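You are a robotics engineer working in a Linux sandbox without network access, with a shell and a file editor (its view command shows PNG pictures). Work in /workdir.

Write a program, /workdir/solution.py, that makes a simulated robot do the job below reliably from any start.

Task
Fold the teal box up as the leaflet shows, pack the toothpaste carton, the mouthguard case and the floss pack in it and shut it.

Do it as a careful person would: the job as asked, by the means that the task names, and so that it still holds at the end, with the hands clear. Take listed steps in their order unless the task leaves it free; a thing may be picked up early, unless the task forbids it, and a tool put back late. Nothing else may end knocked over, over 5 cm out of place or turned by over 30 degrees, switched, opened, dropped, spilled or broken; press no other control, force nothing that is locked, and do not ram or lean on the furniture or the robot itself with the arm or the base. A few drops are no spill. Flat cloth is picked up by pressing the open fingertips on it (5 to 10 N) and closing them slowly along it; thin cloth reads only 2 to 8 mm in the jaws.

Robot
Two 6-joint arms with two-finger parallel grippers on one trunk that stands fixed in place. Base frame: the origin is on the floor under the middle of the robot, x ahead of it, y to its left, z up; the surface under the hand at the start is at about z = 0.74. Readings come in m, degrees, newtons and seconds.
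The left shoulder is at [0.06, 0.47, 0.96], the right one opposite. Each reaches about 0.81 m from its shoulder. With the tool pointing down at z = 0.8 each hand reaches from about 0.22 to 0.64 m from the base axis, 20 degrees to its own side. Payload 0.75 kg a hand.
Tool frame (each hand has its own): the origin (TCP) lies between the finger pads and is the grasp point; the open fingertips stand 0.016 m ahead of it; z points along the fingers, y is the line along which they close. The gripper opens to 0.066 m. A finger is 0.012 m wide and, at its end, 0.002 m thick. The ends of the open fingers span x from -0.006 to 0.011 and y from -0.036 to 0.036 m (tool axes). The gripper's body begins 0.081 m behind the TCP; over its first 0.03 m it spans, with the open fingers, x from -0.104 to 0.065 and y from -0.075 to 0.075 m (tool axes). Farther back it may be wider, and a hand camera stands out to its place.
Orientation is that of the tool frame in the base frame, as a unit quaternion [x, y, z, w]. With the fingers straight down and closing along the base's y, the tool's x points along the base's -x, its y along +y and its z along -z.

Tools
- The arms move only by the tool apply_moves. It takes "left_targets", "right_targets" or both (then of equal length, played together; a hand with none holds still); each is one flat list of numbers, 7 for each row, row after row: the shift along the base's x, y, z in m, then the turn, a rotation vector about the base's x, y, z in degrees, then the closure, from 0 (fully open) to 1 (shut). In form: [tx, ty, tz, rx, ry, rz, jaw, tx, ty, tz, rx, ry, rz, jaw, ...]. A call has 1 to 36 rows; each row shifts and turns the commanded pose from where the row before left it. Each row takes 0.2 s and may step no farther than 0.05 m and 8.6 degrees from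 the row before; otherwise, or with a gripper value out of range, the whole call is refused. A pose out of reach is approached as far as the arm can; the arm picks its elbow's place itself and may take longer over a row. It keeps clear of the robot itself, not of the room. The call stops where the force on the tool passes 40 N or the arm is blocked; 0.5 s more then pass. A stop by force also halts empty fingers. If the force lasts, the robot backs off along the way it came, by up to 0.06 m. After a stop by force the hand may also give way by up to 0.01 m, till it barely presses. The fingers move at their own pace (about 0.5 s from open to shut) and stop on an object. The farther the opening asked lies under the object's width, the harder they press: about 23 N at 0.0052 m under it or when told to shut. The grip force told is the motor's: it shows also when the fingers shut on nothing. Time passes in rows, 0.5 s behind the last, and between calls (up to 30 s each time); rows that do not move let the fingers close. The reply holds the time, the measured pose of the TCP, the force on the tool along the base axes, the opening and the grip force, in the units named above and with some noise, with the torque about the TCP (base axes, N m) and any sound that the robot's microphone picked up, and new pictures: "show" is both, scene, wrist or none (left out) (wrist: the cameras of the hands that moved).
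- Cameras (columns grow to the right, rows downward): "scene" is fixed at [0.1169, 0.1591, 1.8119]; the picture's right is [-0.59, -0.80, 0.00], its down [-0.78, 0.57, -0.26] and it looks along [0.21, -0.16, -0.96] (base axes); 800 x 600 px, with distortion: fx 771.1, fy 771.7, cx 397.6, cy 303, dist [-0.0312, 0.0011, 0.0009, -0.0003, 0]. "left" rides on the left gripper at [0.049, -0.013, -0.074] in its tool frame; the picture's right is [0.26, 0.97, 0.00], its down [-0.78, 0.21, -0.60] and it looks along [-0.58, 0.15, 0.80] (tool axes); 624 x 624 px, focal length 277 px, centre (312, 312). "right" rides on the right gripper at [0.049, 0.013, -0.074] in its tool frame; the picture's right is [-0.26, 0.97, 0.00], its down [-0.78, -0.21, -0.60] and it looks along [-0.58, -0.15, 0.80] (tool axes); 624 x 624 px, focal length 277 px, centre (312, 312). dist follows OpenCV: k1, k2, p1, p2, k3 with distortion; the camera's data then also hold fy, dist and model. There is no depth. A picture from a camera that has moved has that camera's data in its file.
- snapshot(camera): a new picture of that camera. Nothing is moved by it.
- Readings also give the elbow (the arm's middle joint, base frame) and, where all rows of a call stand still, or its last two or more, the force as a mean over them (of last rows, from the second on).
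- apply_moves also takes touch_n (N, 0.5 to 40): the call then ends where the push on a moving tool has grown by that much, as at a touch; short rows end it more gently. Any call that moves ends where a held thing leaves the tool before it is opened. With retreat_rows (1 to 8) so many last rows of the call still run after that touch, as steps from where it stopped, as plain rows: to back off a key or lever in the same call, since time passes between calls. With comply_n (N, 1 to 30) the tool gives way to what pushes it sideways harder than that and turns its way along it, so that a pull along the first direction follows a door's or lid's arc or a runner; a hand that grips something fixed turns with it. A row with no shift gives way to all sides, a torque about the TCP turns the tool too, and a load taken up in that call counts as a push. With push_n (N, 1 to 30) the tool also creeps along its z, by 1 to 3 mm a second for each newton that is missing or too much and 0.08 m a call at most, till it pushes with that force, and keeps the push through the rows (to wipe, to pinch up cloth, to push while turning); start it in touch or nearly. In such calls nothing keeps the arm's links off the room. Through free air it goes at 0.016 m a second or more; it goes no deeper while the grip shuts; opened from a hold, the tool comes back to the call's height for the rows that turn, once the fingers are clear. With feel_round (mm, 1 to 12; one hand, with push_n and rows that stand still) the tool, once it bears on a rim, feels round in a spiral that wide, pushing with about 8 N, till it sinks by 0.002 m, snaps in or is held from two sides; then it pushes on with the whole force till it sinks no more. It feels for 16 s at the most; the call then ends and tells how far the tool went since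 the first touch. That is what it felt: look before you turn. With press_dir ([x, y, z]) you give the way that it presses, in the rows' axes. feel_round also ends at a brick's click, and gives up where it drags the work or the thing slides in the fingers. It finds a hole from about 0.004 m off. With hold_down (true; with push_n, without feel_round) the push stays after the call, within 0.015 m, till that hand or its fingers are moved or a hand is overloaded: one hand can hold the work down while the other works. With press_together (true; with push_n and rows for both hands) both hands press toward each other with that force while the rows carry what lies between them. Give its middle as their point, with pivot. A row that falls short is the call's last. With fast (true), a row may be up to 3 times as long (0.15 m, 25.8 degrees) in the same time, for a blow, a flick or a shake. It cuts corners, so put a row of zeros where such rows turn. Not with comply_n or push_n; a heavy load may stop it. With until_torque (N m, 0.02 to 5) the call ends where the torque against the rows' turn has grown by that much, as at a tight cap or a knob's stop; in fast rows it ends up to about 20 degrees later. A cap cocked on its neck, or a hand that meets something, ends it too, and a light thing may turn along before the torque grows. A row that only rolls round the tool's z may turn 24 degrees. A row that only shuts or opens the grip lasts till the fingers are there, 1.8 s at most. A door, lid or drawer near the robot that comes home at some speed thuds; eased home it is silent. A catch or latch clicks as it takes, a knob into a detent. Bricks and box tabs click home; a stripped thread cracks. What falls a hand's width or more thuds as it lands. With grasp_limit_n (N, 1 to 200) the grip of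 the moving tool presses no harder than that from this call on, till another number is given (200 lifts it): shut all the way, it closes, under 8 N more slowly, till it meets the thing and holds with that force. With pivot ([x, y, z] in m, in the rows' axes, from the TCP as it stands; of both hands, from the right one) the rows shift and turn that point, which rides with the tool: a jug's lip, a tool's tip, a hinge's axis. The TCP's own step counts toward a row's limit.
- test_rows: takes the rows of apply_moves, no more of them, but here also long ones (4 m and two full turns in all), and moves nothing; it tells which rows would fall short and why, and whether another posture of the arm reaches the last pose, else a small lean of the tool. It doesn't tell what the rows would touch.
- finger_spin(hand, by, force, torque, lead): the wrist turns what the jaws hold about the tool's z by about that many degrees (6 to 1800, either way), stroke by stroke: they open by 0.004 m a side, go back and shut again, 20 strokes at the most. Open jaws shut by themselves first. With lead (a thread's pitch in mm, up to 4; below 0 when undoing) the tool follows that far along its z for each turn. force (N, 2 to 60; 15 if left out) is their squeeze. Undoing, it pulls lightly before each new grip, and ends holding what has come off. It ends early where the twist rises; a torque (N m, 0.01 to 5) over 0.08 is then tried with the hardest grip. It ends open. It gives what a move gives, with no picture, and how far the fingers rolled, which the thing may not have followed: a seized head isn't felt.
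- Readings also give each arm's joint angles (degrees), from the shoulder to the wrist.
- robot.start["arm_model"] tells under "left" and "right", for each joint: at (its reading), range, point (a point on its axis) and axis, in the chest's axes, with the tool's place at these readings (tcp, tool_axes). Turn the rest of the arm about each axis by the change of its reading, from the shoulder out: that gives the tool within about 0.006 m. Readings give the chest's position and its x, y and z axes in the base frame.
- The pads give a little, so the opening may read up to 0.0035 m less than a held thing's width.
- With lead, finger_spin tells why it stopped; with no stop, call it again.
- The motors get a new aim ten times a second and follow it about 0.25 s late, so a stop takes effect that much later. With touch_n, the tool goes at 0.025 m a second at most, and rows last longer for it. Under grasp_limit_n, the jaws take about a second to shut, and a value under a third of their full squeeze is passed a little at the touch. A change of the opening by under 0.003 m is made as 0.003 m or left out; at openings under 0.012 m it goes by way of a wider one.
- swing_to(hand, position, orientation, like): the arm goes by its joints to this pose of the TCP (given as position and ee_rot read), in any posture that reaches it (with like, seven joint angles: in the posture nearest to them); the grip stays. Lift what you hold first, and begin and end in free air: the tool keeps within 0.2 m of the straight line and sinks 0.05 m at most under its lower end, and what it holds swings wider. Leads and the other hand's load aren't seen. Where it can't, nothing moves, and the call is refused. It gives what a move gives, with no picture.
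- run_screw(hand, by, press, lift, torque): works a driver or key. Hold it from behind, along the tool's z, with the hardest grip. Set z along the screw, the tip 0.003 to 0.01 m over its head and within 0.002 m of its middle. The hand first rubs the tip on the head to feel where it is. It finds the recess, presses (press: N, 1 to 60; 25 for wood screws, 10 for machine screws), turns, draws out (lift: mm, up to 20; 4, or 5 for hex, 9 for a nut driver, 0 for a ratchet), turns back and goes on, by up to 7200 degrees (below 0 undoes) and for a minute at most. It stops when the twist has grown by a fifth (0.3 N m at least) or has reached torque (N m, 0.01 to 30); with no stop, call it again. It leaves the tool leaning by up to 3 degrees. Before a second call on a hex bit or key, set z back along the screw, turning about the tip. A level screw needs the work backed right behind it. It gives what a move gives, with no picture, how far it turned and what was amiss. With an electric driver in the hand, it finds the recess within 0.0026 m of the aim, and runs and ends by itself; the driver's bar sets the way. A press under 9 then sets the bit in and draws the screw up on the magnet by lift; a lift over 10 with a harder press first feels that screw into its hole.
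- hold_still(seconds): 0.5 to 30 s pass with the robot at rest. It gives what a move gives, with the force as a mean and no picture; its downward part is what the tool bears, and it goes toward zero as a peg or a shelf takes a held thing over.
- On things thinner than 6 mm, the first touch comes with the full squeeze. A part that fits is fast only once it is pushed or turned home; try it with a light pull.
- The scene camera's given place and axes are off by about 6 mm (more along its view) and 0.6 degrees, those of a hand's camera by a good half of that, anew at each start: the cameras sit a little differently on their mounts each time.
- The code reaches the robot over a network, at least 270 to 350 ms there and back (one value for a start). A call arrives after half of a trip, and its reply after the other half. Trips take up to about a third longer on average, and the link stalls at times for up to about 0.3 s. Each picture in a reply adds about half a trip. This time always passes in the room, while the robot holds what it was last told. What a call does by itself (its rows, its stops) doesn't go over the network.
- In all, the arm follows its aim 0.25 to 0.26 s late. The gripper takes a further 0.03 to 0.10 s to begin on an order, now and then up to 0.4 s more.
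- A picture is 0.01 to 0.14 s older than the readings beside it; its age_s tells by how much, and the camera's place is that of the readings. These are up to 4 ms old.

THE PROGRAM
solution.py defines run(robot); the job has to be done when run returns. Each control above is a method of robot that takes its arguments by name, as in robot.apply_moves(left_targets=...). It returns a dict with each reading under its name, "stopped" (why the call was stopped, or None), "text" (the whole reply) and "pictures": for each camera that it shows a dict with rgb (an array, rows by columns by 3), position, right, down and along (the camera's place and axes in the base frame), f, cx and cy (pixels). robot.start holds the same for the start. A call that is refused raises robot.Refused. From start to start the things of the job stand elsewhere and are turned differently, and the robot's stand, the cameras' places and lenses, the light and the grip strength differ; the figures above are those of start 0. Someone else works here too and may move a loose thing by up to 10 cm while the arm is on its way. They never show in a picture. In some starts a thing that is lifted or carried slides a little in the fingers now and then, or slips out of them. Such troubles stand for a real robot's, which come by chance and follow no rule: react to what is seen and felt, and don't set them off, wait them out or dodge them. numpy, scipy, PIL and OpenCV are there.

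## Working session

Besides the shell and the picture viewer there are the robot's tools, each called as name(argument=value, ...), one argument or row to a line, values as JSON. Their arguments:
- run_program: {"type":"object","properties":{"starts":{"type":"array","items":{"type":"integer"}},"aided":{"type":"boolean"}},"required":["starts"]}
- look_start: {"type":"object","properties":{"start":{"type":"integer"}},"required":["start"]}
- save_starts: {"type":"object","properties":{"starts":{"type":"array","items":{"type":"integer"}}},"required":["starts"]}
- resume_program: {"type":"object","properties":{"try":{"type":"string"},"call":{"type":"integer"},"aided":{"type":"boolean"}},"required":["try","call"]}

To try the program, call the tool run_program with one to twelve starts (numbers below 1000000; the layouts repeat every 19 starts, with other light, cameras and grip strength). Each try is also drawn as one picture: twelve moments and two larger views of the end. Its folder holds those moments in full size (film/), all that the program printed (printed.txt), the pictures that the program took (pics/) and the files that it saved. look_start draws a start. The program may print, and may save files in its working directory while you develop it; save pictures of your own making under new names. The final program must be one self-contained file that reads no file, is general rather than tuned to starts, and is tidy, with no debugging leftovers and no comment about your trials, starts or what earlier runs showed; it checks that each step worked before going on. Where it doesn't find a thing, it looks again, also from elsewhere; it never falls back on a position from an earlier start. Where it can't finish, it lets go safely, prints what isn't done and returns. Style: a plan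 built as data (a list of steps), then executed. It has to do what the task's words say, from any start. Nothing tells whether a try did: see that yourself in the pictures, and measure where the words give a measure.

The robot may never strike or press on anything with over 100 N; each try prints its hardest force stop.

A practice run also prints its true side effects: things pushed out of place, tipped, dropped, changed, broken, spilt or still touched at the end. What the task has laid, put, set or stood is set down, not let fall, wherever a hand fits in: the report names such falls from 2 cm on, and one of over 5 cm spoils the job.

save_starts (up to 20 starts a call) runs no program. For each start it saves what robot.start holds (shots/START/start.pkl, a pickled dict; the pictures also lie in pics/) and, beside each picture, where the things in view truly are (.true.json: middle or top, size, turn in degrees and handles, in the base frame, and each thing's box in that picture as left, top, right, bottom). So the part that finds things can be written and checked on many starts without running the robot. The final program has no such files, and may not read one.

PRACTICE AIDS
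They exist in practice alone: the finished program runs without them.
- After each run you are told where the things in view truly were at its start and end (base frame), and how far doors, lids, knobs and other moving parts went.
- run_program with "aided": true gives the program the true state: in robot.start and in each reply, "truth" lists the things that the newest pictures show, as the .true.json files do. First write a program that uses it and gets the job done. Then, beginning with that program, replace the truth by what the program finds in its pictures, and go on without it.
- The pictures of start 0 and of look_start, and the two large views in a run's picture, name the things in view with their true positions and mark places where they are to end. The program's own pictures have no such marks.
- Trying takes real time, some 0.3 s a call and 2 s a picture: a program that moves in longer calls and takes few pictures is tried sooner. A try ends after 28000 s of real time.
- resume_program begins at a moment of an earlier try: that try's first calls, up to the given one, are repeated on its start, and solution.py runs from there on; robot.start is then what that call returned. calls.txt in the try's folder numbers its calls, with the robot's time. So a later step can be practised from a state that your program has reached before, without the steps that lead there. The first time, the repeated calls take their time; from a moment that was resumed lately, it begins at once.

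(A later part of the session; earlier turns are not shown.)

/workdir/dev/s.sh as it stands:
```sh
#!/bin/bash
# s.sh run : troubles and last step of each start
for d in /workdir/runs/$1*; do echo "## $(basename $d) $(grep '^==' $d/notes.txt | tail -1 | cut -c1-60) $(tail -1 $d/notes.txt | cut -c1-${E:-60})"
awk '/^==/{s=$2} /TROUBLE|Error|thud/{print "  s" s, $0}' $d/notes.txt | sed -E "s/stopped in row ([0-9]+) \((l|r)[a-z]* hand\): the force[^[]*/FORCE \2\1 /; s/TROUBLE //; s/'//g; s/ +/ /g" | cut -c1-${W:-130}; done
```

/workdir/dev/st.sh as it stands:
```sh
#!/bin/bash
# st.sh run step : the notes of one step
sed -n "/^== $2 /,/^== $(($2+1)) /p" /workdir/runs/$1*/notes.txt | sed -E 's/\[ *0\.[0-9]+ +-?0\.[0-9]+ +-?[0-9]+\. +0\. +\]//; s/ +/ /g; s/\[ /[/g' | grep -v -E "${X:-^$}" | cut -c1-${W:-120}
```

run_program(
  starts=[122,211,216,203,209,205,206,210,212,213,214,215],
  aided=true,
)

```text
start 122: the program ran to its end; ended at 2027 s after 999 calls; force stops 4, the hardest at 40 N; side effects: none; picture: runs/065_start122/film.png
truly, at the start (base frame, m): teal box middle [0.411, 0.144, 0.741], turned -19.0 degrees; toothpaste carton middle [0.632, -0.104, 0.753], turned 74.0 degrees; teal box inside top [0.412, 0.146, 0.743], turned -19.0 degrees; mouthguard case middle [0.542, -0.115, 0.752], turned -80.0 degrees; floss pack middle [0.464, -0.17, 0.75], turned -86.0 degrees; new sieve middle [0.35, -0.65, 0.766], turned -90.0 degrees; teal box left side middle [0.304, 0.18, 0.741], turned to -0.0 degrees (shut 90.0, open 0.0); teal box left front ear middle [0.272, 0.083, 0.741], turned to -0.0 degrees (shut 90.0, open 0.0); teal box front wall middle [0.378, 0.046, 0.741], turned to -0.0 degrees (shut 90.0, open 0.0); teal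 box wall top middle [0.369, 0.018, 0.741], turned to -0.0 degrees (shut 90.0, open 0.0); teal box inner wall middle [0.36, -0.01, 0.741], turned to -0.0 degrees (shut 90.0, open 0.0); teal box left back ear middle [0.337, 0.277, 0.741], turned to 0.0 degrees (shut 90.0, open 0.0); teal box back wall middle [0.444, 0.242, 0.741], turned to -0.0 degrees (shut 90.0, open 0.0); teal box right side middle [0.519, 0.108, 0.741], turned to -0.0 degrees (shut 90.0, open 0.0); teal box right front ear middle [0.486, 0.011, 0.741], turned to -0.0 degrees (shut 90.0, open 0.0); teal box right back ear middle [0.551, 0.205, 0.741], turned to 0.0 degrees (shut 90.0, open 0.0)
truly, at the end (base frame, m): teal box middle [0.348, 0.094, 0.741], turned 0.0 degrees; toothpaste carton middle [0.347, 0.139, 0.756], turned -1.0 degrees; teal box inside top [0.348, 0.096, 0.743], turned 0.0 degrees; mouthguard case middle [0.374, 0.073, 0.755], turned -92.0 degrees; floss pack middle [0.309, 0.074, 0.753], turned -89.0 degrees; new sieve middle [0.35, -0.65, 0.766], turned -90.0 degrees
truly, parts that move: teal box left side turns from 90 (shut) to 0 (open) degrees: -0 at the start, -0 to 136.3 on the way, 89.3 at the end; teal box left front ear turns from 90 (shut) to 0 (open) degrees: -0 at the start, -2.4 to 152.2 on the way, 89.6 at the end; teal box front wall turns from 90 (shut) to 0 (open) degrees: -0 at the start, -1.5 to 92.4 on the way, 89.5 at the end; teal box wall top turns from 90 (shut) to 0 (open) degrees: -0 at the start, -2.7 to 85.4 on the way, 85.1 at the end; teal box inner wall turns from 90 (shut) to 0 (open) degrees: -0 at the start, -0.1 to 123.4 on the way, 94.1 at the end; teal box left back ear turns from 90 (shut) to 0 (open) degrees: 0 at the start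, -2.5 to 161 on the way, 89.6 at the end; teal box back wall turns from 90 (shut) to 0 (open) degrees: -0 at the start, -2 to 90.6 on the way, 87.6 at the end; teal box right side turns from 90 (shut) to 0 (open) degrees: -0 at the start, -0 to 144.9 on the way, 89.3 at the end

start 211: the program ran to its end; ended at 1725 s after 895 calls; force stops 0; side effects: none; picture: runs/065_start211/film.png
truly, at the start (base frame, m): teal box middle [0.325, 0.129, 0.741], turned 13.0 degrees; toothpaste carton middle [0.444, -0.095, 0.753], turned -7.0 degrees; teal box inside top [0.325, 0.131, 0.743], turned 13.0 degrees; mouthguard case middle [0.409, -0.198, 0.752], turned 62.0 degrees; floss pack middle [0.527, -0.234, 0.75], turned -80.0 degrees; teal box right side middle [0.436, 0.154, 0.741], turned to -0.0 degrees (shut 90.0, open 0.0); teal box right back ear middle [0.413, 0.254, 0.741], turned to 0.0 degrees (shut 90.0, open 0.0); teal box back wall middle [0.303, 0.23, 0.741], turned to -0.0 degrees (shut 90.0, open 0.0); teal box right front ear middle [0.458, 0.054, 0.741], turned to -0.0 degrees (shut 90.0, open 0.0); teal box front wall middle [0.348, 0.029, 0.741], turned to -0.0 degrees (shut 90.0, open 0.0); teal box right lid wing middle [0.381, 0.351, 0.741], turned to 0.0 degrees (shut 90.0, open 0.0); teal box lid middle [0.282, 0.326, 0.741], turned to 0.0 degrees (shut 90.0, open 0.0); teal box left side middle [0.215, 0.105, 0.741], turned to -0.0 degrees (shut 90.0, open 0.0); teal box wall top middle [0.354, -0.001, 0.741], turned to -0.0 degrees (shut 90.0, open 0.0); teal box left back ear middle [0.193, 0.205, 0.741], turned to 0.0 degrees (shut 90.0, open 0.0); teal box inner wall middle [0.36, -0.029, 0.741], turned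 to -0.0 degrees (shut 90.0, open 0.0)
truly, at the end (base frame, m): teal box middle [0.347, 0.095, 0.741], turned 0.0 degrees; toothpaste carton middle [0.349, 0.141, 0.756], turned 179.0 degrees; teal box inside top [0.347, 0.097, 0.743], turned 0.0 degrees; mouthguard case middle [0.371, 0.077, 0.755], turned 89.0 degrees; floss pack middle [0.307, 0.078, 0.753], turned -90.0 degrees; new sieve middle [0.3, -0.65, 0.766], turned -90.0 degrees
truly, parts that move: teal box right side turns from 90 (shut) to 0 (open) degrees: -0 at the start, -0 to 144.1 on the way, 89.6 at the end; teal box right back ear turns from 90 (shut) to 0 (open) degrees: 0 at the start, -17.3 to 160.5 on the way, 92.5 at the end; teal box back wall turns from 90 (shut) to 0 (open) degrees: -0 at the start, -4.1 to 90.6 on the way, 87.7 at the end; teal box right front ear turns from 90 (shut) to 0 (open) degrees: -0 at the start, -17 to 151.3 on the way, 89.6 at the end; teal box front wall turns from 90 (shut) to 0 (open) degrees: -0 at the start, -4.1 to 91 on the way, 89.5 at the end; teal box right lid wing turns from 90 (shut) to 0 (open) degrees: 0 at the start, 0 to 156.5 on the way, 88.2 at the end; teal box lid turns from 90 (shut) to 0 (open) degrees: 0 at the start, -1.6 to 94.3 on the way, 94.3 at the end; teal box left side turns from 90 (shut) to 0 (open) degrees: -0 at the start, -0 to 142.7 on the way, 89.6 at the end

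start 216: the program ran to its end; ended at 1728 s after 925 calls; force stops 1, the hardest at 42 N; side effects: none; picture: runs/065_start216/film.png
truly, at the start (base frame, m): teal box middle [0.266, 0.201, 0.741], turned 6.0 degrees; toothpaste carton middle [0.293, -0.041, 0.753], turned -143.0 degrees; teal box inside top [0.266, 0.202, 0.743], turned 6.0 degrees; mouthguard case middle [0.416, -0.15, 0.752], turned 56.0 degrees; floss pack middle [0.503, -0.056, 0.75], turned 111.0 degrees; teal box inner wall middle [0.282, 0.039, 0.741], turned to -0.0 degrees (shut 90.0, open 0.0); teal box wall top middle [0.279, 0.068, 0.741], turned to -0.0 degrees (shut 90.0, open 0.0); teal box front wall middle [0.277, 0.098, 0.741], turned to -0.0 degrees (shut 90.0, open 0.0); teal box right front ear middle [0.389, 0.11, 0.741], turned to -0.0 degrees (shut 90.0, open 0.0); teal box right side middle [0.379, 0.212, 0.741], turned to -0.0 degrees (shut 90.0, open 0.0); teal box left front ear middle [0.164, 0.088, 0.741], turned to -0.0 degrees (shut 90.0, open 0.0); teal box right back ear middle [0.369, 0.314, 0.741], turned to 0.0 degrees (shut 90.0, open 0.0); teal box back wall middle [0.256, 0.303, 0.741], turned to -0.0 degrees (shut 90.0, open 0.0); teal box left side middle [0.154, 0.19, 0.741], turned to -0.0 degrees (shut 90.0, open 0.0); teal box lid middle [0.247, 0.401, 0.741], turned to 0.0 degrees (shut 90.0, open 0.0); teal box right lid wing middle [0.348, 0.414, 0.741], turned to 0.0 degrees (shut 90.0, open 0.0)
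truly, at the end (base frame, m): teal box middle [0.35, 0.099, 0.741], turned 0.0 degrees; toothpaste carton middle [0.35, 0.146, 0.756], turned 0.0 degrees; teal box inside top [0.35, 0.101, 0.743], turned 0.0 degrees; mouthguard case middle [0.372, 0.078, 0.755], turned 90.0 degrees; floss pack middle [0.306, 0.084, 0.753], turned 179.0 degrees; new sieve middle [0.25, -0.55, 0.766], turned -90.0 degrees; teal box left lid wing middle [0.267, 0.104, 0.773], turned to 88.3 degrees (shut 90.0, open 0.0); teal box left back ear middle [0.293, 0.173, 0.768], turned to 89.5 degrees (shut 90.0, open 0.0); teal box left side middle [0.263, 0.099, 0.768], turned to 89.4 degrees (shut 90.0, open 0.0); teal box lid middle [0.35, 0.106, 0.793], turned to 93.5 degrees (shut 90.0, open 0.0); teal box back wall middle [0.35, 0.177, 0.768], turned to 87.7 degrees (shut 90.0, open 0.0); teal box wall top middle [0.35, 0.026, 0.794], turned to 91.2 degrees (shut 90.0, open 0.0); teal box lid flap middle [0.35, 0.034, 0.77], turned to 86.3 degrees (shut 90.0, open 0.0); teal box inner wall middle [0.35, 0.03, 0.768], turned to 88.0 degrees (shut 90.0, open 0.0); teal box right back ear middle [0.407, 0.173, 0.768], turned to 89.5 degrees (shut 90.0, open 0.0); teal box front wall middle [0.35, 0.022, 0.768], turned to 89.5 degrees (shut 90.0, open 0.0)
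truly, parts that move: teal box inner wall turns from 90 (shut) to 0 (open) degrees: -0 at the start, -0.1 to 123.5 on the way, 88 at the end; teal box wall top turns from 90 (shut) to 0 (open) degrees: -0 at the start, -4.3 to 92 on the way, 91.2 at the end; teal box front wall turns from 90 (shut) to 0 (open) degrees: -0 at the start, -3.5 to 91 on the way, 89.5 at the end; teal box right front ear turns from 90 (shut) to 0 (open) degrees: -0 at the start, -12.1 to 151.8 on the way, 89.6 at the end; teal box right side turns from 90 (shut) to 0 (open) degrees: -0 at the start, -0 to 142.3 on the way, 89.4 at the end; teal box left front ear turns from 90 (shut) to 0 (open) degrees: -0 at the start, -16.5 to 152.4 on the way, 89.6 at the end; teal box right back ear turns from 90 (shut) to 0 (open) degrees: 0 at the start, -12.3 to 161.4 on the way, 89.5 at the end; teal box back wall turns from 90 (shut) to 0 (open) degrees: -0 at the start, -1.5 to 90.6 on the way, 87.7 at the end

start 203: the program ran to its end; ended at 1853 s after 968 calls; force stops 1, the hardest at 44 N; side effects: none; picture: runs/065_start203/film.png
truly, at the start (base frame, m): teal box middle [0.323, 0.225, 0.741], turned 20.0 degrees; toothpaste carton middle [0.364, -0.02, 0.753], turned -157.0 degrees; teal box inside top [0.322, 0.226, 0.743], turned 20.0 degrees; mouthguard case middle [0.397, -0.22, 0.752], turned -10.0 degrees; floss pack middle [0.503, -0.118, 0.75], turned -171.0 degrees; teal box left front ear middle [0.253, 0.089, 0.741], turned to -0.0 degrees (shut 90.0, open 0.0); teal box front wall middle [0.359, 0.128, 0.741], turned to -0.0 degrees (shut 90.0, open 0.0); teal box left side middle [0.217, 0.185, 0.741], turned to 0.0 degrees (shut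 90.0, open 0.0); teal box wall top middle [0.369, 0.1, 0.741], turned to -0.0 degrees (shut 90.0, open 0.0); teal box inner wall middle [0.38, 0.072, 0.741], turned to -0.0 degrees (shut 90.0, open 0.0); teal box left back ear middle [0.181, 0.281, 0.741], turned to 0.0 degrees (shut 90.0, open 0.0); teal box right front ear middle [0.464, 0.168, 0.741], turned to -0.0 degrees (shut 90.0, open 0.0); teal box back wall middle [0.287, 0.321, 0.741], turned to -0.0 degrees (shut 90.0, open 0.0); teal box right side middle [0.429, 0.264, 0.741], turned to -0.0 degrees (shut 90.0, open 0.0); teal box right back ear middle [0.393, 0.36, 0.741], turned to 0.0 degrees (shut 90.0, open 0.0); teal box left lid wing middle [0.155, 0.38, 0.741], turned to 0.0 degrees (shut 90.0, open 0.0)
truly, at the end (base frame, m): teal box middle [0.348, 0.095, 0.741], turned 0.0 degrees; toothpaste carton middle [0.346, 0.139, 0.756], turned 0.0 degrees; teal box inside top [0.348, 0.097, 0.743], turned 0.0 degrees; mouthguard case middle [0.372, 0.073, 0.755], turned 88.0 degrees; floss pack middle [0.305, 0.076, 0.753], turned -177.0 degrees; new sieve middle [0.3, -0.55, 0.766], turned -90.0 degrees
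truly, parts that move: teal box left front ear turns from 90 (shut) to 0 (open) degrees: -0 at the start, -18.8 to 152.1 on the way, 89.6 at the end; teal box front wall turns from 90 (shut) to 0 (open) degrees: -0 at the start, -5.5 to 91.4 on the way, 89.5 at the end; teal box left side turns from 90 (shut) to 0 (open) degrees: 0 at the start, 0 to 144.9 on the way, 89.4 at the end; teal box wall top turns from 90 (shut) to 0 (open) degrees: -0 at the start, -1.9 to 86.4 on the way, 85.9 at the end; teal box inner wall turns from 90 (shut) to 0 (open) degrees: -0 at the start, -0 to 121.1 on the way, 93.3 at the end; teal box left back ear turns from 90 (shut) to 0 (open) degrees: 0 at the start, -19 to 163.8 on the way, 89.6 at the end; teal box right front ear turns from 90 (shut) to 0 (open) degrees: -0 at the start, -19.3 to 151.7 on the way, 89.6 at the end; teal box back wall turns from 90 (shut) to 0 (open) degrees: -0 at the start, -2.3 to 90.5 on the way, 87.7 at the end

start 209: the program ran to its end; ended at 1727 s after 931 calls; force stops 2, the hardest at 40 N; side effects: none; picture: runs/065_start209/film.png
truly, at the start (base frame, m): teal box middle [0.332, 0.114, 0.741], turned -10.0 degrees; toothpaste carton middle [0.253, -0.136, 0.753], turned -16.0 degrees; teal box inside top [0.332, 0.116, 0.743], turned -10.0 degrees; mouthguard case middle [0.487, -0.256, 0.752], turned 124.0 degrees; floss pack middle [0.434, -0.159, 0.75], turned -126.0 degrees; teal box inner wall middle [0.303, -0.046, 0.741], turned to -0.0 degrees (shut 90.0, open 0.0); teal box wall top middle [0.308, -0.017, 0.741], turned to -0.0 degrees (shut 90.0, open 0.0); teal box front wall middle [0.313, 0.013, 0.741], turned to -0.0 degrees (shut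 90.0, open 0.0); teal box left side middle [0.22, 0.134, 0.741], turned to -0.0 degrees (shut 90.0, open 0.0); teal box left front ear middle [0.202, 0.034, 0.741], turned to -0.0 degrees (shut 90.0, open 0.0); teal box right front ear middle [0.425, -0.007, 0.741], turned to -0.0 degrees (shut 90.0, open 0.0); teal box back wall middle [0.35, 0.216, 0.741], turned to -0.0 degrees (shut 90.0, open 0.0); teal box left back ear middle [0.239, 0.235, 0.741], turned to 0.0 degrees (shut 90.0, open 0.0); teal box right side middle [0.443, 0.094, 0.741], turned to -0.0 degrees (shut 90.0, open 0.0); teal box right back ear middle [0.461, 0.195, 0.741], turned to 0.0 degrees (shut 90.0, open 0.0); teal box lid middle [0.367, 0.313, 0.741], turned to 0.0 degrees (shut 90.0, open 0.0)
truly, at the end (base frame, m): teal box middle [0.342, 0.096, 0.741], turned 0.0 degrees; toothpaste carton middle [0.34, 0.14, 0.756], turned 179.0 degrees; teal box inside top [0.342, 0.098, 0.743], turned 0.0 degrees; mouthguard case middle [0.369, 0.077, 0.755], turned -92.0 degrees; floss pack middle [0.302, 0.081, 0.753], turned -91.0 degrees
truly, parts that move: teal box inner wall turns from 90 (shut) to 0 (open) degrees: -0 at the start, -0.1 to 122.9 on the way, 90 at the end; teal box wall top turns from 90 (shut) to 0 (open) degrees: -0 at the start, -0.2 to 90.2 on the way, 89.3 at the end; teal box front wall turns from 90 (shut) to 0 (open) degrees: -0 at the start, -1.7 to 91.2 on the way, 89.5 at the end; teal box left side turns from 90 (shut) to 0 (open) degrees: -0 at the start, -0 to 140.5 on the way, 89.3 at the end; teal box left front ear turns from 90 (shut) to 0 (open) degrees: -0 at the start, -8.5 to 151.6 on the way, 89.6 at the end; teal box right front ear turns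 from 90 (shut) to 0 (open) degrees: -0 at the start, -5.9 to 151.6 on the way, 89.6 at the end; teal box back wall turns from 90 (shut) to 0 (open) degrees: -0 at the start, -1.7 to 90.6 on the way, 87.6 at the end; teal box left back ear turns from 90 (shut) to 0 (open) degrees: 0 at the start, -8.7 to 162.7 on the way, 89.5 at the end

start 205: the program ran to its end; ended at 1461 s after 780 calls; force stops 1, the hardest at 45 N; side effects: none; picture: runs/065_start205/film.png
truly, at the start (base frame, m): teal box middle [0.343, 0.145, 0.741], turned -28.0 degrees; toothpaste carton middle [0.272, -0.091, 0.753], turned -45.0 degrees; teal box inside top [0.344, 0.146, 0.743], turned -28.0 degrees; mouthguard case middle [0.534, -0.025, 0.752], turned -107.0 degrees; floss pack middle [0.491, -0.19, 0.75], turned 154.0 degrees; teal box right front ear middle [0.395, 0.001, 0.741], turned to -0.0 degrees (shut 90.0, open 0.0); teal box inner wall middle [0.267, 0.001, 0.741], turned to -0.0 degrees (shut 90.0, open 0.0); teal box wall top middle [0.281, 0.027, 0.741], turned to -0.0 degrees (shut 90.0, open 0.0); teal box front wall middle [0.295, 0.054, 0.741], turned to -0.0 degrees (shut 90.0, open 0.0); teal box left front ear middle [0.195, 0.107, 0.741], turned to -0.0 degrees (shut 90.0, open 0.0); teal box left side middle [0.243, 0.198, 0.741], turned to -0.0 degrees (shut 90.0, open 0.0); teal box right side middle [0.443, 0.092, 0.741], turned to -0.0 degrees (shut 90.0, open 0.0); teal box back wall middle [0.391, 0.236, 0.741], turned to -0.0 degrees (shut 90.0, open 0.0); teal box left back ear middle [0.291, 0.288, 0.741], turned to 0.0 degrees (shut 90.0, open 0.0); teal box right back ear middle [0.491, 0.183, 0.741], turned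 to 0.0 degrees (shut 90.0, open 0.0); teal box lid middle [0.437, 0.323, 0.741], turned to 0.0 degrees (shut 90.0, open 0.0)
truly, at the end (base frame, m): teal box middle [0.358, 0.03, 0.742], turned 5.0 degrees; toothpaste carton middle [0.533, -0.382, 0.753], turned -90.0 degrees; teal box inside top [0.357, 0.032, 0.743], turned 5.0 degrees; mouthguard case middle [0.301, -0.325, 0.752], turned -93.0 degrees; floss pack middle [0.419, -0.433, 0.75], turned 90.0 degrees; teal box wall top middle [0.364, -0.043, 0.794], turned to 95.0 degrees (shut 90.0, open 0.0); teal box left front ear middle [0.307, -0.048, 0.768], turned to 89.6 degrees (shut 90.0, open 0.0); teal box front wall middle [0.365, -0.046, 0.768], turned to 89.5 degrees (shut 90.0, open 0.0); teal box inner wall middle [0.364, -0.04, 0.768], turned to 85.4 degrees (shut 90.0, open 0.0); teal box left side middle [0.271, 0.022, 0.768], turned to 89.8 degrees (shut 90.0, open 0.0); teal box right side middle [0.444, 0.038, 0.768], turned to 89.8 degrees (shut 90.0, open 0.0); teal box left back ear middle [0.294, 0.097, 0.768], turned to 90.8 degrees (shut 90.0, open 0.0); teal box right back ear middle [0.408, 0.108, 0.768], turned to 90.1 degrees (shut 90.0, open 0.0); teal box back wall middle [0.348, 0.133, 0.742], turned to -0.1 degrees (shut 90.0, open 0.0); teal box left lid wing middle [0.237, 0.224, 0.742], turned to 0.2 degrees (shut 90.0, open 0.0); teal box lid middle [0.339, 0.23, 0.741], turned to 0.1 degrees (shut 90.0, open 0.0)
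truly, parts that move: teal box right front ear turns from 90 (shut) to 0 (open) degrees: -0 at the start, -21.9 to 151.4 on the way, 89.9 at the end; teal box inner wall turns from 90 (shut) to 0 (open) degrees: -0 at the start, -0 to 123.4 on the way, 85.4 at the end; teal box wall top turns from 90 (shut) to 0 (open) degrees: -0 at the start, -0.1 to 95.2 on the way, 95 at the end; teal box front wall turns from 90 (shut) to 0 (open) degrees: -0 at the start, -1.9 to 90.8 on the way, 89.5 at the end; teal box left front ear turns from 90 (shut) to 0 (open) degrees: -0 at the start, -17.1 to 151.7 on the way, 89.6 at the end; teal box left side turns from 90 (shut) to 0 (open) degrees: -0 at the start, -0 to 144.1 on the way, 89.8 at the end; teal box right side turns from 90 (shut) to 0 (open) degrees: -0 at the start, -0 to 146.1 on the way, 89.8 at the end; teal box back wall turns from 90 (shut) to 0 (open) degrees: -0 at the start, -1.4 to 0.3 on the way, -0.1 at the end

start 206: the program ran to its end; ended at 1894 s after 1011 calls; force stops 1, the hardest at 40 N; side effects: none; picture: runs/065_start206/film.png
truly, at the start (base frame, m): teal box middle [0.378, 0.224, 0.741], turned -13.0 degrees; toothpaste carton middle [0.513, -0.199, 0.753], turned -40.0 degrees; teal box inside top [0.378, 0.226, 0.743], turned -13.0 degrees; mouthguard case middle [0.384, -0.248, 0.752], turned 115.0 degrees; floss pack middle [0.347, -0.098, 0.75], turned 156.0 degrees; teal box front wall middle [0.355, 0.123, 0.741], turned to -0.0 degrees (shut 90.0, open 0.0); teal box left side middle [0.268, 0.25, 0.741], turned to -0.0 degrees (shut 90.0, open 0.0); teal box wall top middle [0.348, 0.094, 0.741], turned to -0.0 degrees (shut 90.0, open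 0.0); teal box right side middle [0.488, 0.199, 0.741], turned to -0.0 degrees (shut 90.0, open 0.0); teal box back wall middle [0.401, 0.325, 0.741], turned to -0.0 degrees (shut 90.0, open 0.0); teal box left front ear middle [0.245, 0.15, 0.741], turned to -0.0 degrees (shut 90.0, open 0.0); teal box inner wall middle [0.341, 0.066, 0.741], turned to -0.0 degrees (shut 90.0, open 0.0); teal box right front ear middle [0.465, 0.099, 0.741], turned to -0.0 degrees (shut 90.0, open 0.0); teal box left back ear middle [0.291, 0.349, 0.741], turned to 0.0 degrees (shut 90.0, open 0.0); teal box right back ear middle [0.511, 0.299, 0.741], turned to 0.0 degrees (shut 90.0, open 0.0); teal box lid middle [0.423, 0.42, 0.741], turned to 0.0 degrees (shut 90.0, open 0.0)
truly, at the end (base frame, m): teal box middle [0.346, 0.092, 0.741], turned -1.0 degrees; toothpaste carton middle [0.342, 0.138, 0.756], turned -1.0 degrees; teal box inside top [0.346, 0.094, 0.743], turned -1.0 degrees; mouthguard case middle [0.37, 0.075, 0.755], turned -92.0 degrees; floss pack middle [0.305, 0.075, 0.753], turned 180.0 degrees; new sieve middle [0.35, -0.6, 0.766], turned -90.0 degrees
truly, parts that move: teal box front wall turns from 90 (shut) to 0 (open) degrees: -0 at the start, -2.9 to 91.6 on the way, 89.5 at the end; teal box left side turns from 90 (shut) to 0 (open) degrees: -0 at the start, -0 to 143.8 on the way, 89.6 at the end; teal box wall top turns from 90 (shut) to 0 (open) degrees: -0 at the start, -0.2 to 92.7 on the way, 92.5 at the end; teal box right side turns from 90 (shut) to 0 (open) degrees: -0 at the start, -0 to 144.7 on the way, 89.6 at the end; teal box back wall turns from 90 (shut) to 0 (open) degrees: -0 at the start, -2.5 to 90.6 on the way, 87.7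 at the end; teal box left front ear turns from 90 (shut) to 0 (open) degrees: -0 at the start, -15.9 to 150.9 on the way, 89.6 at the end; teal box inner wall turns from 90 (shut) to 0 (open) degrees: -0 at the start, -0 to 121.1 on the way, 86.8 at the end; teal box right front ear turns from 90 (shut) to 0 (open) degrees: -0 at the start, -18.4 to 150.6 on the way, 89.6 at the end

start 210: the program ran to its end; ended at 1801 s after 943 calls; force stops 2, the hardest at 40 N; side effects: none; picture: runs/065_start210/film.png
truly, at the start (base frame, m): teal box middle [0.346, 0.132, 0.741], turned -2.0 degrees; toothpaste carton middle [0.464, -0.172, 0.753], turned -1.0 degrees; teal box inside top [0.346, 0.134, 0.743], turned -2.0 degrees; mouthguard case middle [0.338, -0.139, 0.752], turned -31.0 degrees; floss pack middle [0.526, -0.018, 0.75], turned 177.0 degrees; teal box inner wall middle [0.341, -0.031, 0.741], turned to -0.0 degrees (shut 90.0, open 0.0); teal box wall top middle [0.342, -0.001, 0.741], turned to -0.0 degrees (shut 90.0, open 0.0); teal box front wall middle [0.343, 0.029, 0.741], turned to -0.0 degrees (shut 90.0, open 0.0); teal box right front ear middle [0.456, 0.025, 0.741], turned to -0.0 degrees (shut 90.0, open 0.0); teal box back wall middle [0.35, 0.235, 0.741], turned to -0.0 degrees (shut 90.0, open 0.0); teal box left side middle [0.233, 0.136, 0.741], turned to -0.0 degrees (shut 90.0, open 0.0); teal box left back ear middle [0.237, 0.238, 0.741], turned to 0.0 degrees (shut 90.0, open 0.0); teal box left front ear middle [0.23, 0.033, 0.741], turned to -0.0 degrees (shut 90.0, open 0.0); teal box lid middle [0.353, 0.333, 0.741], turned to 0.0 degrees (shut 90.0, open 0.0); teal box right side middle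 [0.459, 0.128, 0.741], turned to -0.0 degrees (shut 90.0, open 0.0); teal box right back ear middle [0.463, 0.23, 0.741], turned to 0.0 degrees (shut 90.0, open 0.0)
truly, at the end (base frame, m): teal box middle [0.347, 0.1, 0.741], turned -1.0 degrees; toothpaste carton middle [0.344, 0.147, 0.756], turned 179.0 degrees; teal box inside top [0.347, 0.101, 0.743], turned -1.0 degrees; mouthguard case middle [0.372, 0.081, 0.755], turned 89.0 degrees; floss pack middle [0.311, 0.086, 0.753], turned -90.0 degrees; teal box left lid wing middle [0.265, 0.105, 0.774], turned to 88.0 degrees (shut 90.0, open 0.0); teal box left side middle [0.261, 0.101, 0.768], turned to 89.6 degrees (shut 90.0, open 0.0); teal box left back ear middle [0.291, 0.174, 0.768], turned to 89.5 degrees (shut 90.0, open 0.0); new sieve middle [0.25, -0.65, 0.766], turned -90.0 degrees; teal box lid middle [0.347, 0.107, 0.794], turned to 92.8 degrees (shut 90.0, open 0.0); teal box back wall middle [0.349, 0.177, 0.768], turned to 87.6 degrees (shut 90.0, open 0.0); teal box wall top middle [0.346, 0.026, 0.794], turned to 92.4 degrees (shut 90.0, open 0.0); teal box lid flap middle [0.346, 0.034, 0.771], turned to 86.9 degrees (shut 90.0, open 0.0); teal box inner wall middle [0.346, 0.03, 0.768], turned to 86.8 degrees (shut 90.0, open 0.0); teal box right back ear middle [0.406, 0.172, 0.768], turned to 89.5 degrees (shut 90.0, open 0.0); teal box front wall middle [0.346, 0.023, 0.768], turned to 89.5 degrees (shut 90.0, open 0.0)
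truly, parts that move: teal box inner wall turns from 90 (shut) to 0 (open) degrees: -0 at the start, -0 to 122.1 on the way, 86.8 at the end; teal box wall top turns from 90 (shut) to 0 (open) degrees: -0 at the start, -1.6 to 93 on the way, 92.4 at the end; teal box front wall turns from 90 (shut) to 0 (open) degrees: -0 at the start, -4.9 to 91.2 on the way, 89.5 at the end; teal box right front ear turns from 90 (shut) to 0 (open) degrees: -0 at the start, -17.3 to 150.6 on the way, 89.6 at the end; teal box back wall turns from 90 (shut) to 0 (open) degrees: -0 at the start, -1.2 to 90.6 on the way, 87.6 at the end; teal box left side turns from 90 (shut) to 0 (open) degrees: -0 at the start, -0 to 145 on the way, 89.6 at the end; teal box left back ear turns from 90 (shut) to 0 (open) degrees: 0 at the start, -19.1 to 164.6 on the way, 89.5 at the end; teal box left front ear turns from 90 (shut) to 0 (open) degrees: -0 at the start, -18.9 to 152.4 on the way, 89.6 at the end

start 212: the program ran to its end; ended at 1664 s after 860 calls; force stops 1, the hardest at 40 N; side effects: none; picture: runs/065_start212/film.png
truly, at the start (base frame, m): teal box middle [0.433, 0.236, 0.741], turned 6.0 degrees; toothpaste carton middle [0.356, -0.007, 0.753], turned -19.0 degrees; teal box inside top [0.433, 0.237, 0.743], turned 6.0 degrees; mouthguard case middle [0.344, -0.103, 0.752], turned -39.0 degrees; floss pack middle [0.505, -0.03, 0.75], turned 81.0 degrees; teal box back wall middle [0.423, 0.339, 0.741], turned to -0.0 degrees (shut 90.0, open 0.0); teal box inner wall middle [0.449, 0.074, 0.741], turned to -0.0 degrees (shut 90.0, open 0.0); teal box left front ear middle [0.331, 0.123, 0.741], turned to -0.0 degrees (shut 90.0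, open 0.0); teal box left back ear middle [0.311, 0.327, 0.741], turned to 0.0 degrees (shut 90.0, open 0.0); teal box left side middle [0.321, 0.225, 0.741], turned to -0.0 degrees (shut 90.0, open 0.0); teal box wall top middle [0.446, 0.103, 0.741], turned to -0.0 degrees (shut 90.0, open 0.0); teal box lid middle [0.414, 0.436, 0.741], turned to 0.0 degrees (shut 90.0, open 0.0); teal box right back ear middle [0.536, 0.349, 0.741], turned to 0.0 degrees (shut 90.0, open 0.0); teal box front wall middle [0.443, 0.133, 0.741], turned to -0.0 degrees (shut 90.0, open 0.0); teal box right side middle [0.546, 0.247, 0.741], turned to -0.0 degrees (shut 90.0, open 0.0); teal box left lid wing middle [0.312, 0.429, 0.741], turned to 0.0 degrees (shut 90.0, open 0.0)
truly, at the end (base frame, m): teal box middle [0.348, 0.095, 0.741], turned -1.0 degrees; toothpaste carton middle [0.345, 0.141, 0.756], turned 180.0 degrees; teal box inside top [0.348, 0.097, 0.743], turned -1.0 degrees; mouthguard case middle [0.373, 0.074, 0.755], turned 88.0 degrees; floss pack middle [0.302, 0.079, 0.753], turned 90.0 degrees; new sieve middle [0.35, -0.55, 0.766], turned -90.0 degrees
truly, parts that move: teal box back wall turns from 90 (shut) to 0 (open) degrees: -0 at the start, -1.6 to 90.5 on the way, 87.7 at the end; teal box inner wall turns from 90 (shut) to 0 (open) degrees: -0 at the start, -0 to 124.4 on the way, 95.2 at the end; teal box left front ear turns from 90 (shut) to 0 (open) degrees: -0 at the start, -12.4 to 151.8 on the way, 89.6 at the end; teal box left back ear turns from 90 (shut) to 0 (open) degrees: 0 at the start, -12.6 to 164.3 on the way, 89.7 at the end; teal box left side turns from 90 (shut) to 0 (open) degrees: -0 at the start, -0 to 142.4 on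 the way, 89.5 at the end; teal box wall top turns from 90 (shut) to 0 (open) degrees: -0 at the start, -0.4 to 84.2 on the way, 83.9 at the end; teal box lid turns from 90 (shut) to 0 (open) degrees: 0 at the start, -2.9 to 93.7 on the way, 93.7 at the end; teal box right back ear turns from 90 (shut) to 0 (open) degrees: 0 at the start, -20.6 to 161.3 on the way, 91.4 at the end

start 213: the program ran to its end; ended at 1974 s after 1017 calls; force stops 0; side effects: none; picture: runs/065_start213/film.png
truly, at the start (base frame, m): teal box middle [0.382, 0.154, 0.741], turned 28.0 degrees; toothpaste carton middle [0.553, -0.021, 0.753], turned 20.0 degrees; teal box inside top [0.381, 0.156, 0.743], turned 28.0 degrees; mouthguard case middle [0.348, -0.224, 0.752], turned -106.0 degrees; floss pack middle [0.441, -0.207, 0.75], turned -100.0 degrees; teal box left front ear middle [0.329, 0.011, 0.741], turned to -0.0 degrees (shut 90.0, open 0.0); teal box inner wall middle [0.457, 0.01, 0.741], turned to -0.0 degrees (shut 90.0, open 0.0); teal box wall top middle [0.443, 0.036, 0.741], turned to -0.0 degrees (shut 90.0, open 0.0); teal box left side middle [0.281, 0.102, 0.741], turned to -0.0 degrees (shut 90.0, open 0.0); teal box left back ear middle [0.234, 0.193, 0.741], turned to 0.0 degrees (shut 90.0, open 0.0); teal box back wall middle [0.334, 0.246, 0.741], turned to -0.0 degrees (shut 90.0, open 0.0); teal box front wall middle [0.43, 0.062, 0.741], turned to -0.0 degrees (shut 90.0, open 0.0); teal box left lid wing middle [0.197, 0.288, 0.741], turned to 0.0 degrees (shut 90.0, open 0.0); teal box lid middle [0.289, 0.332, 0.741], turned to 0.0 degrees (shut 90.0, open 0.0); teal box right side middle [0.482, 0.206, 0.741],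 turned to -0.0 degrees (shut 90.0, open 0.0); teal box right back ear middle [0.435, 0.297, 0.741], turned to 0.0 degrees (shut 90.0, open 0.0)
truly, at the end (base frame, m): teal box middle [0.346, 0.098, 0.741], turned 0.0 degrees; toothpaste carton middle [0.347, 0.144, 0.756], turned 180.0 degrees; teal box inside top [0.346, 0.1, 0.743], turned 0.0 degrees; mouthguard case middle [0.371, 0.08, 0.755], turned -92.0 degrees; floss pack middle [0.306, 0.084, 0.753], turned -90.0 degrees; new sieve middle [0.3, -0.65, 0.766], turned -90.0 degrees
truly, parts that move: teal box left front ear turns from 90 (shut) to 0 (open) degrees: -0 at the start, -14.1 to 151.8 on the way, 89.6 at the end; teal box inner wall turns from 90 (shut) to 0 (open) degrees: -0 at the start, -0 to 123.1 on the way, 88.1 at the end; teal box wall top turns from 90 (shut) to 0 (open) degrees: -0 at the start, -4.6 to 92 on the way, 91.1 at the end; teal box left side turns from 90 (shut) to 0 (open) degrees: -0 at the start, -0 to 143.2 on the way, 89.5 at the end; teal box left back ear turns from 90 (shut) to 0 (open) degrees: 0 at the start, -14.4 to 163.4 on the way, 89.5 at the end; teal box back wall turns from 90 (shut) to 0 (open) degrees: -0 at the start, -1.9 to 90.6 on the way, 87.7 at the end; teal box front wall turns from 90 (shut) to 0 (open) degrees: -0 at the start, -2.1 to 90.9 on the way, 89.5 at the end; teal box left lid wing turns from 90 (shut) to 0 (open) degrees: 0 at the start, 0 to 155.1 on the way, 88 at the end

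start 214: the program ran to its end; ended at 1722 s after 904 calls; force stops 1, the hardest at 46 N; side effects: none; picture: runs/065_start214/film.png
truly, at the start (base frame, m): teal box middle [0.314, 0.15, 0.741], turned -32.0 degrees; toothpaste carton middle [0.449, -0.31, 0.753], turned 77.0 degrees; teal box inside top [0.315, 0.151, 0.743], turned -32.0 degrees; mouthguard case middle [0.359, -0.168, 0.752], turned -158.0 degrees; floss pack middle [0.453, -0.063, 0.75], turned -114.0 degrees; teal box right side middle [0.41, 0.09, 0.741], turned to -0.0 degrees (shut 90.0, open 0.0); teal box right front ear middle [0.356, 0.003, 0.741], turned to -0.0 degrees (shut 90.0, open 0.0); teal box front wall middle [0.26, 0.062, 0.741], turned to -0.0 degrees (shut 90.0, open 0.0); teal box wall top middle [0.244, 0.037, 0.741], turned to -0.0 degrees (shut 90.0, open 0.0); teal box inner wall middle [0.228, 0.012, 0.741], turned to -0.0 degrees (shut 90.0, open 0.0); teal box right back ear middle [0.464, 0.177, 0.741], turned to 0.0 degrees (shut 90.0, open 0.0); teal box back wall middle [0.369, 0.237, 0.741], turned to -0.0 degrees (shut 90.0, open 0.0); teal box left side middle [0.218, 0.21, 0.741], turned to -0.0 degrees (shut 90.0, open 0.0); teal box left front ear middle [0.164, 0.123, 0.741], turned to -0.0 degrees (shut 90.0, open 0.0); teal box left back ear middle [0.273, 0.297, 0.741], turned to 0.0 degrees (shut 90.0, open 0.0); teal box right lid wing middle [0.509, 0.269, 0.741], turned to 0.0 degrees (shut 90.0, open 0.0)
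truly, at the end (base frame, m): teal box middle [0.348, 0.091, 0.741], turned 0.0 degrees; toothpaste carton middle [0.347, 0.138, 0.756], turned -1.0 degrees; teal box inside top [0.348, 0.093, 0.743], turned 0.0 degrees; mouthguard case middle [0.373, 0.074, 0.755], turned -92.0 degrees; floss pack middle [0.308, 0.073, 0.753], turned -90.0 degrees; new sieve middle [0.3, -0.65, 0.766], turned -90.0 degrees
truly, parts that move: teal box right side turns from 90 (shut) to 0 (open) degrees: -0 at the start, -0 to 140.5 on the way, 89.2 at the end; teal box right front ear turns from 90 (shut) to 0 (open) degrees: -0 at the start, -8.4 to 151.4 on the way, 89.6 at the end; teal box front wall turns from 90 (shut) to 0 (open) degrees: -0 at the start, -2.4 to 91.4 on the way, 89.5 at the end; teal box wall top turns from 90 (shut) to 0 (open) degrees: -0 at the start, -4.3 to 85 on the way, 84.7 at the end; teal box inner wall turns from 90 (shut) to 0 (open) degrees: -0 at the start, -0 to 122.8 on the way, 94.5 at the end; teal box right back ear turns from 90 (shut) to 0 (open) degrees: 0 at the start, -8.6 to 162.5 on the way, 91.9 at the end; teal box back wall turns from 90 (shut) to 0 (open) degrees: -0 at the start, -4 to 90.6 on the way, 87.6 at the end; teal box left side turns from 90 (shut) to 0 (open) degrees: -0 at the start, -0 to 140.7 on the way, 89.2 at the end

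start 215: the program ran to its end; ended at 1803 s after 934 calls; force stops 1, the hardest at 40 N; side effects: none; picture: runs/065_start215/film.png
truly, at the start (base frame, m): teal box middle [0.455, 0.322, 0.741], turned -19.0 degrees; toothpaste carton middle [0.379, 0.002, 0.753], turned 25.0 degrees; teal box inside top [0.455, 0.323, 0.743], turned -19.0 degrees; mouthguard case middle [0.233, -0.108, 0.752], turned -64.0 degrees; floss pack middle [0.497, 0.052, 0.75], turned -82.0 degrees; teal box left side middle [0.348, 0.359, 0.741], turned to -0.0 degrees (shut 90.0, open 0.0); teal box left back ear middle [0.381, 0.455, 0.741], turned to 0.0 degrees (shut 90.0, open 0.0); teal box left front ear middle [0.314, 0.262, 0.741], turned to -0.0 degrees (shut 90.0, open 0.0); teal box back wall middle [0.488, 0.419, 0.741], turned to -0.0 degrees (shut 90.0, open 0.0); teal box inner wall middle [0.401, 0.168, 0.741], turned to -0.0 degrees (shut 90.0, open 0.0); teal box front wall middle [0.421, 0.224, 0.741], turned to -0.0 degrees (shut 90.0, open 0.0); teal box wall top middle [0.411, 0.196, 0.741], turned to -0.0 degrees (shut 90.0, open 0.0); teal box left lid wing middle [0.425, 0.548, 0.741], turned to 0.0 degrees (shut 90.0, open 0.0); teal box right side middle [0.562, 0.284, 0.741], turned to -0.0 degrees (shut 90.0, open 0.0); teal box lid middle [0.521, 0.512, 0.741], turned to 0.0 degrees (shut 90.0, open 0.0); teal box right back ear middle [0.595, 0.381, 0.741], turned to 0.0 degrees (shut 90.0, open 0.0)
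truly, at the end (base frame, m): teal box middle [0.347, 0.096, 0.741], turned -1.0 degrees; toothpaste carton middle [0.346, 0.141, 0.756], turned -1.0 degrees; teal box inside top [0.347, 0.098, 0.743], turned -1.0 degrees; mouthguard case middle [0.371, 0.078, 0.755], turned -91.0 degrees; floss pack middle [0.302, 0.078, 0.753], turned -180.0 degrees; new sieve middle [0.3, -0.5, 0.766], turned -90.0 degrees
truly, parts that move: teal box left side turns from 90 (shut) to 0 (open) degrees: -0 at the start, -0 to 144.5 on the way, 89.5 at the end; teal box left back ear turns from 90 (shut) to 0 (open) degrees: 0 at the start, -18 to 162.8 on the way, 89.5 at the end; teal box left front ear turns from 90 (shut) to 0 (open) degrees: -0 at the start, -17.7 to 151.3 on the way, 89.6 at the end; teal box back wall turns from 90 (shut) to 0 (open) degrees: -0 at the start, -3 to 90.6 on the way, 87.7 at the end; teal box inner wall turns from 90 (shut) to 0 (open) degrees: -0 at the start, -0 to 122 on the way, 88.5 at the end; teal box front wall turns from 90 (shut) to 0 (open) degrees: -0 at the start, -1.9 to 91.1 on the way, 89.5 at the end; teal box wall top turns from 90 (shut) to 0 (open) degrees: -0 at the start, -4 to 91.6 on the way, 90.7 at the end; teal box left lid wing turns from 90 (shut) to 0 (open) degrees: 0 at the start, 0 to 157.5 on the way, 88.7 at the end
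```

```bash
cd /workdir && W=140 dev/s.sh 065; echo; for s in 10 11; do W=130 dev/st.sh 065_start205 $s | tail -45; done
```

```text
## 065_start122 == 19 END call 999 [0.347 0.096 0.081] == 19 END call 999 [0.347 0.096 0.081]
 s5 256 FORCE l2 [fold_up, stand_up, stroke] [0.407 0.16 8. 0. ] ns=20
 s5 303 FORCE l1 [fold_up, stand_up, sweep] [0.434 0.161 9. 0. ] ns=62
 s12 770 FORCE l2 [fold_up, stand_up, stroke] [0.398 0.009 3. 0. ] fw=85
## 065_start203 == 19 END call 968 [ 0.352  0.096 -0.719] == 19 END call 968 [ 0.352  0.096 -0.719]
 s5 234 FORCE l2 [fold_up, stand_up, stroke] [0.401 0.157 8. 0. ] fs=85 ffe=-6 fbe=-6
## 065_start205 == 9 roll the front wall over the ears and click it in call  FAILED
 s5 231 FORCE l2 [fold_up, stand_up, stroke] [0.398 0.163 8. 0. ] fs=86 ffe=-8 fbe=-8
 s9 507 a place is out of reach [lock_front_wall, click_tabs, let_up] [0.363 0.033 0. 0. ] nfe=87 ffe=86 front=52 top=31 inner=72
 s9 557 the tabs do not click in [lock_front_wall, click_tabs] [0.36 0.035 2. 0. ] nfe=87 front=52 top=33 inner=72
 s9 594 a place is out of reach [lock_front_wall, leave_front_wall, move] [0.359 0.034 2. 0. ] inner=119
 s9 632 a place is out of reach [lock_front_wall, leave_front_wall, move] [0.356 0.035 3. 0. ] top=57 inner=119
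 s9 680 a place is out of reach [lock_front_wall, leave_front_wall, move] [0.354 0.033 4. 0. ]
 s9 780 a place is out of reach [lock_front_wall, click_tabs, let_up] [0.358 0.03 5. 0. ]
## 065_start206 == 19 END call 1011 [ 0.347  0.093 -0.708] == 19 END call 1011 [ 0.347  0.093 -0.708]
 s9 478 the inner wall is not rolled in [lock_front_wall, roll_front_wall] [ 0.35 -0.006 0. 0. ] ffe=86
 s14 905 the toothpaste carton has moved [pack, carry] [ 0.346 -0.017 0. 0. ]
## 065_start209 == 19 END call 931 [ 0.347  0.099 -0.427] == 19 END call 931 [ 0.347  0.099 -0.427]
 s3 50 the floss pack has moved [set_aside, carry] [ 0.332 0.114 -10. 0. ]
 s5 219 FORCE l3 [fold_up, stand_up, stroke] [0.393 0.156 7. 0. ] ns=5 fs=79 ffe=-1 fbe=-1
 s5 285 FORCE l1 [fold_up, stand_up, sweep] [0.407 0.153 7. 0. ] ns=83
## 065_start210 == 19 END call 943 [ 0.351  0.097 -1.006] == 19 END call 943 [ 0.351  0.097 -1.006]
 s8 402 FORCE r3 [lift_inner_wall, stroke, go] [ 0.349 -0.006 0. 0. ] top=2 inner=2
 s12 765 FORCE l1 [fold_up, stand_up, sweep] [ 0.404 0.009 -1. 0. ] nw=62
## 065_start211 == 19 END call 895 [ 0.347  0.096 -0.281] == 19 END call 895 [ 0.347  0.096 -0.281]
## 065_start212 == 19 END call 860 [ 0.355  0.095 -0.723] == 19 END call 860 [ 0.355  0.095 -0.723]
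 s12 654 FORCE l3 [fold_up, stand_up, stroke] [0.382 0.011 1. 0. ] nw=6 fw=89
## 065_start213 == 19 END call 1017 [ 0.351  0.097 -0.267] == 19 END call 1017 [ 0.351  0.097 -0.267]
 s4 202 the far side does not bend over [fold_up, bend_over] [0.319 0.131 2. 0. ] fs=76
## 065_start214 == 19 END call 904 [0.349 0.095 0.085] == 19 END call 904 [0.349 0.095 0.085]
 s12 684 FORCE l1 [fold_up, stand_up, stroke] [0.387 0.01 3. 0. ]
## 065_start215 == 19 END call 934 [ 0.35   0.095 -0.649] == 19 END call 934 [ 0.35   0.095 -0.649]
 s4 180 FORCE l2 [fold_up, stand_up, sweep] [ 0.341 0.14 -4. 0. ] fs=78
 s14 826 stopped in row 7 (right hand): the held thing left the tool; the commanded pose [pack, carry, move] [ 0.344 -0.013 -1. 0. ]
## 065_start216 == 19 END call 925 [0.348 0.099 0.166] == 19 END call 925 [0.348 0.099 0.166]
 s5 208 FORCE l3 [fold_up, stand_up, stroke] [0.404 0.157 8. 0. ] fs=82 ffe=-1 fbe=-1
```

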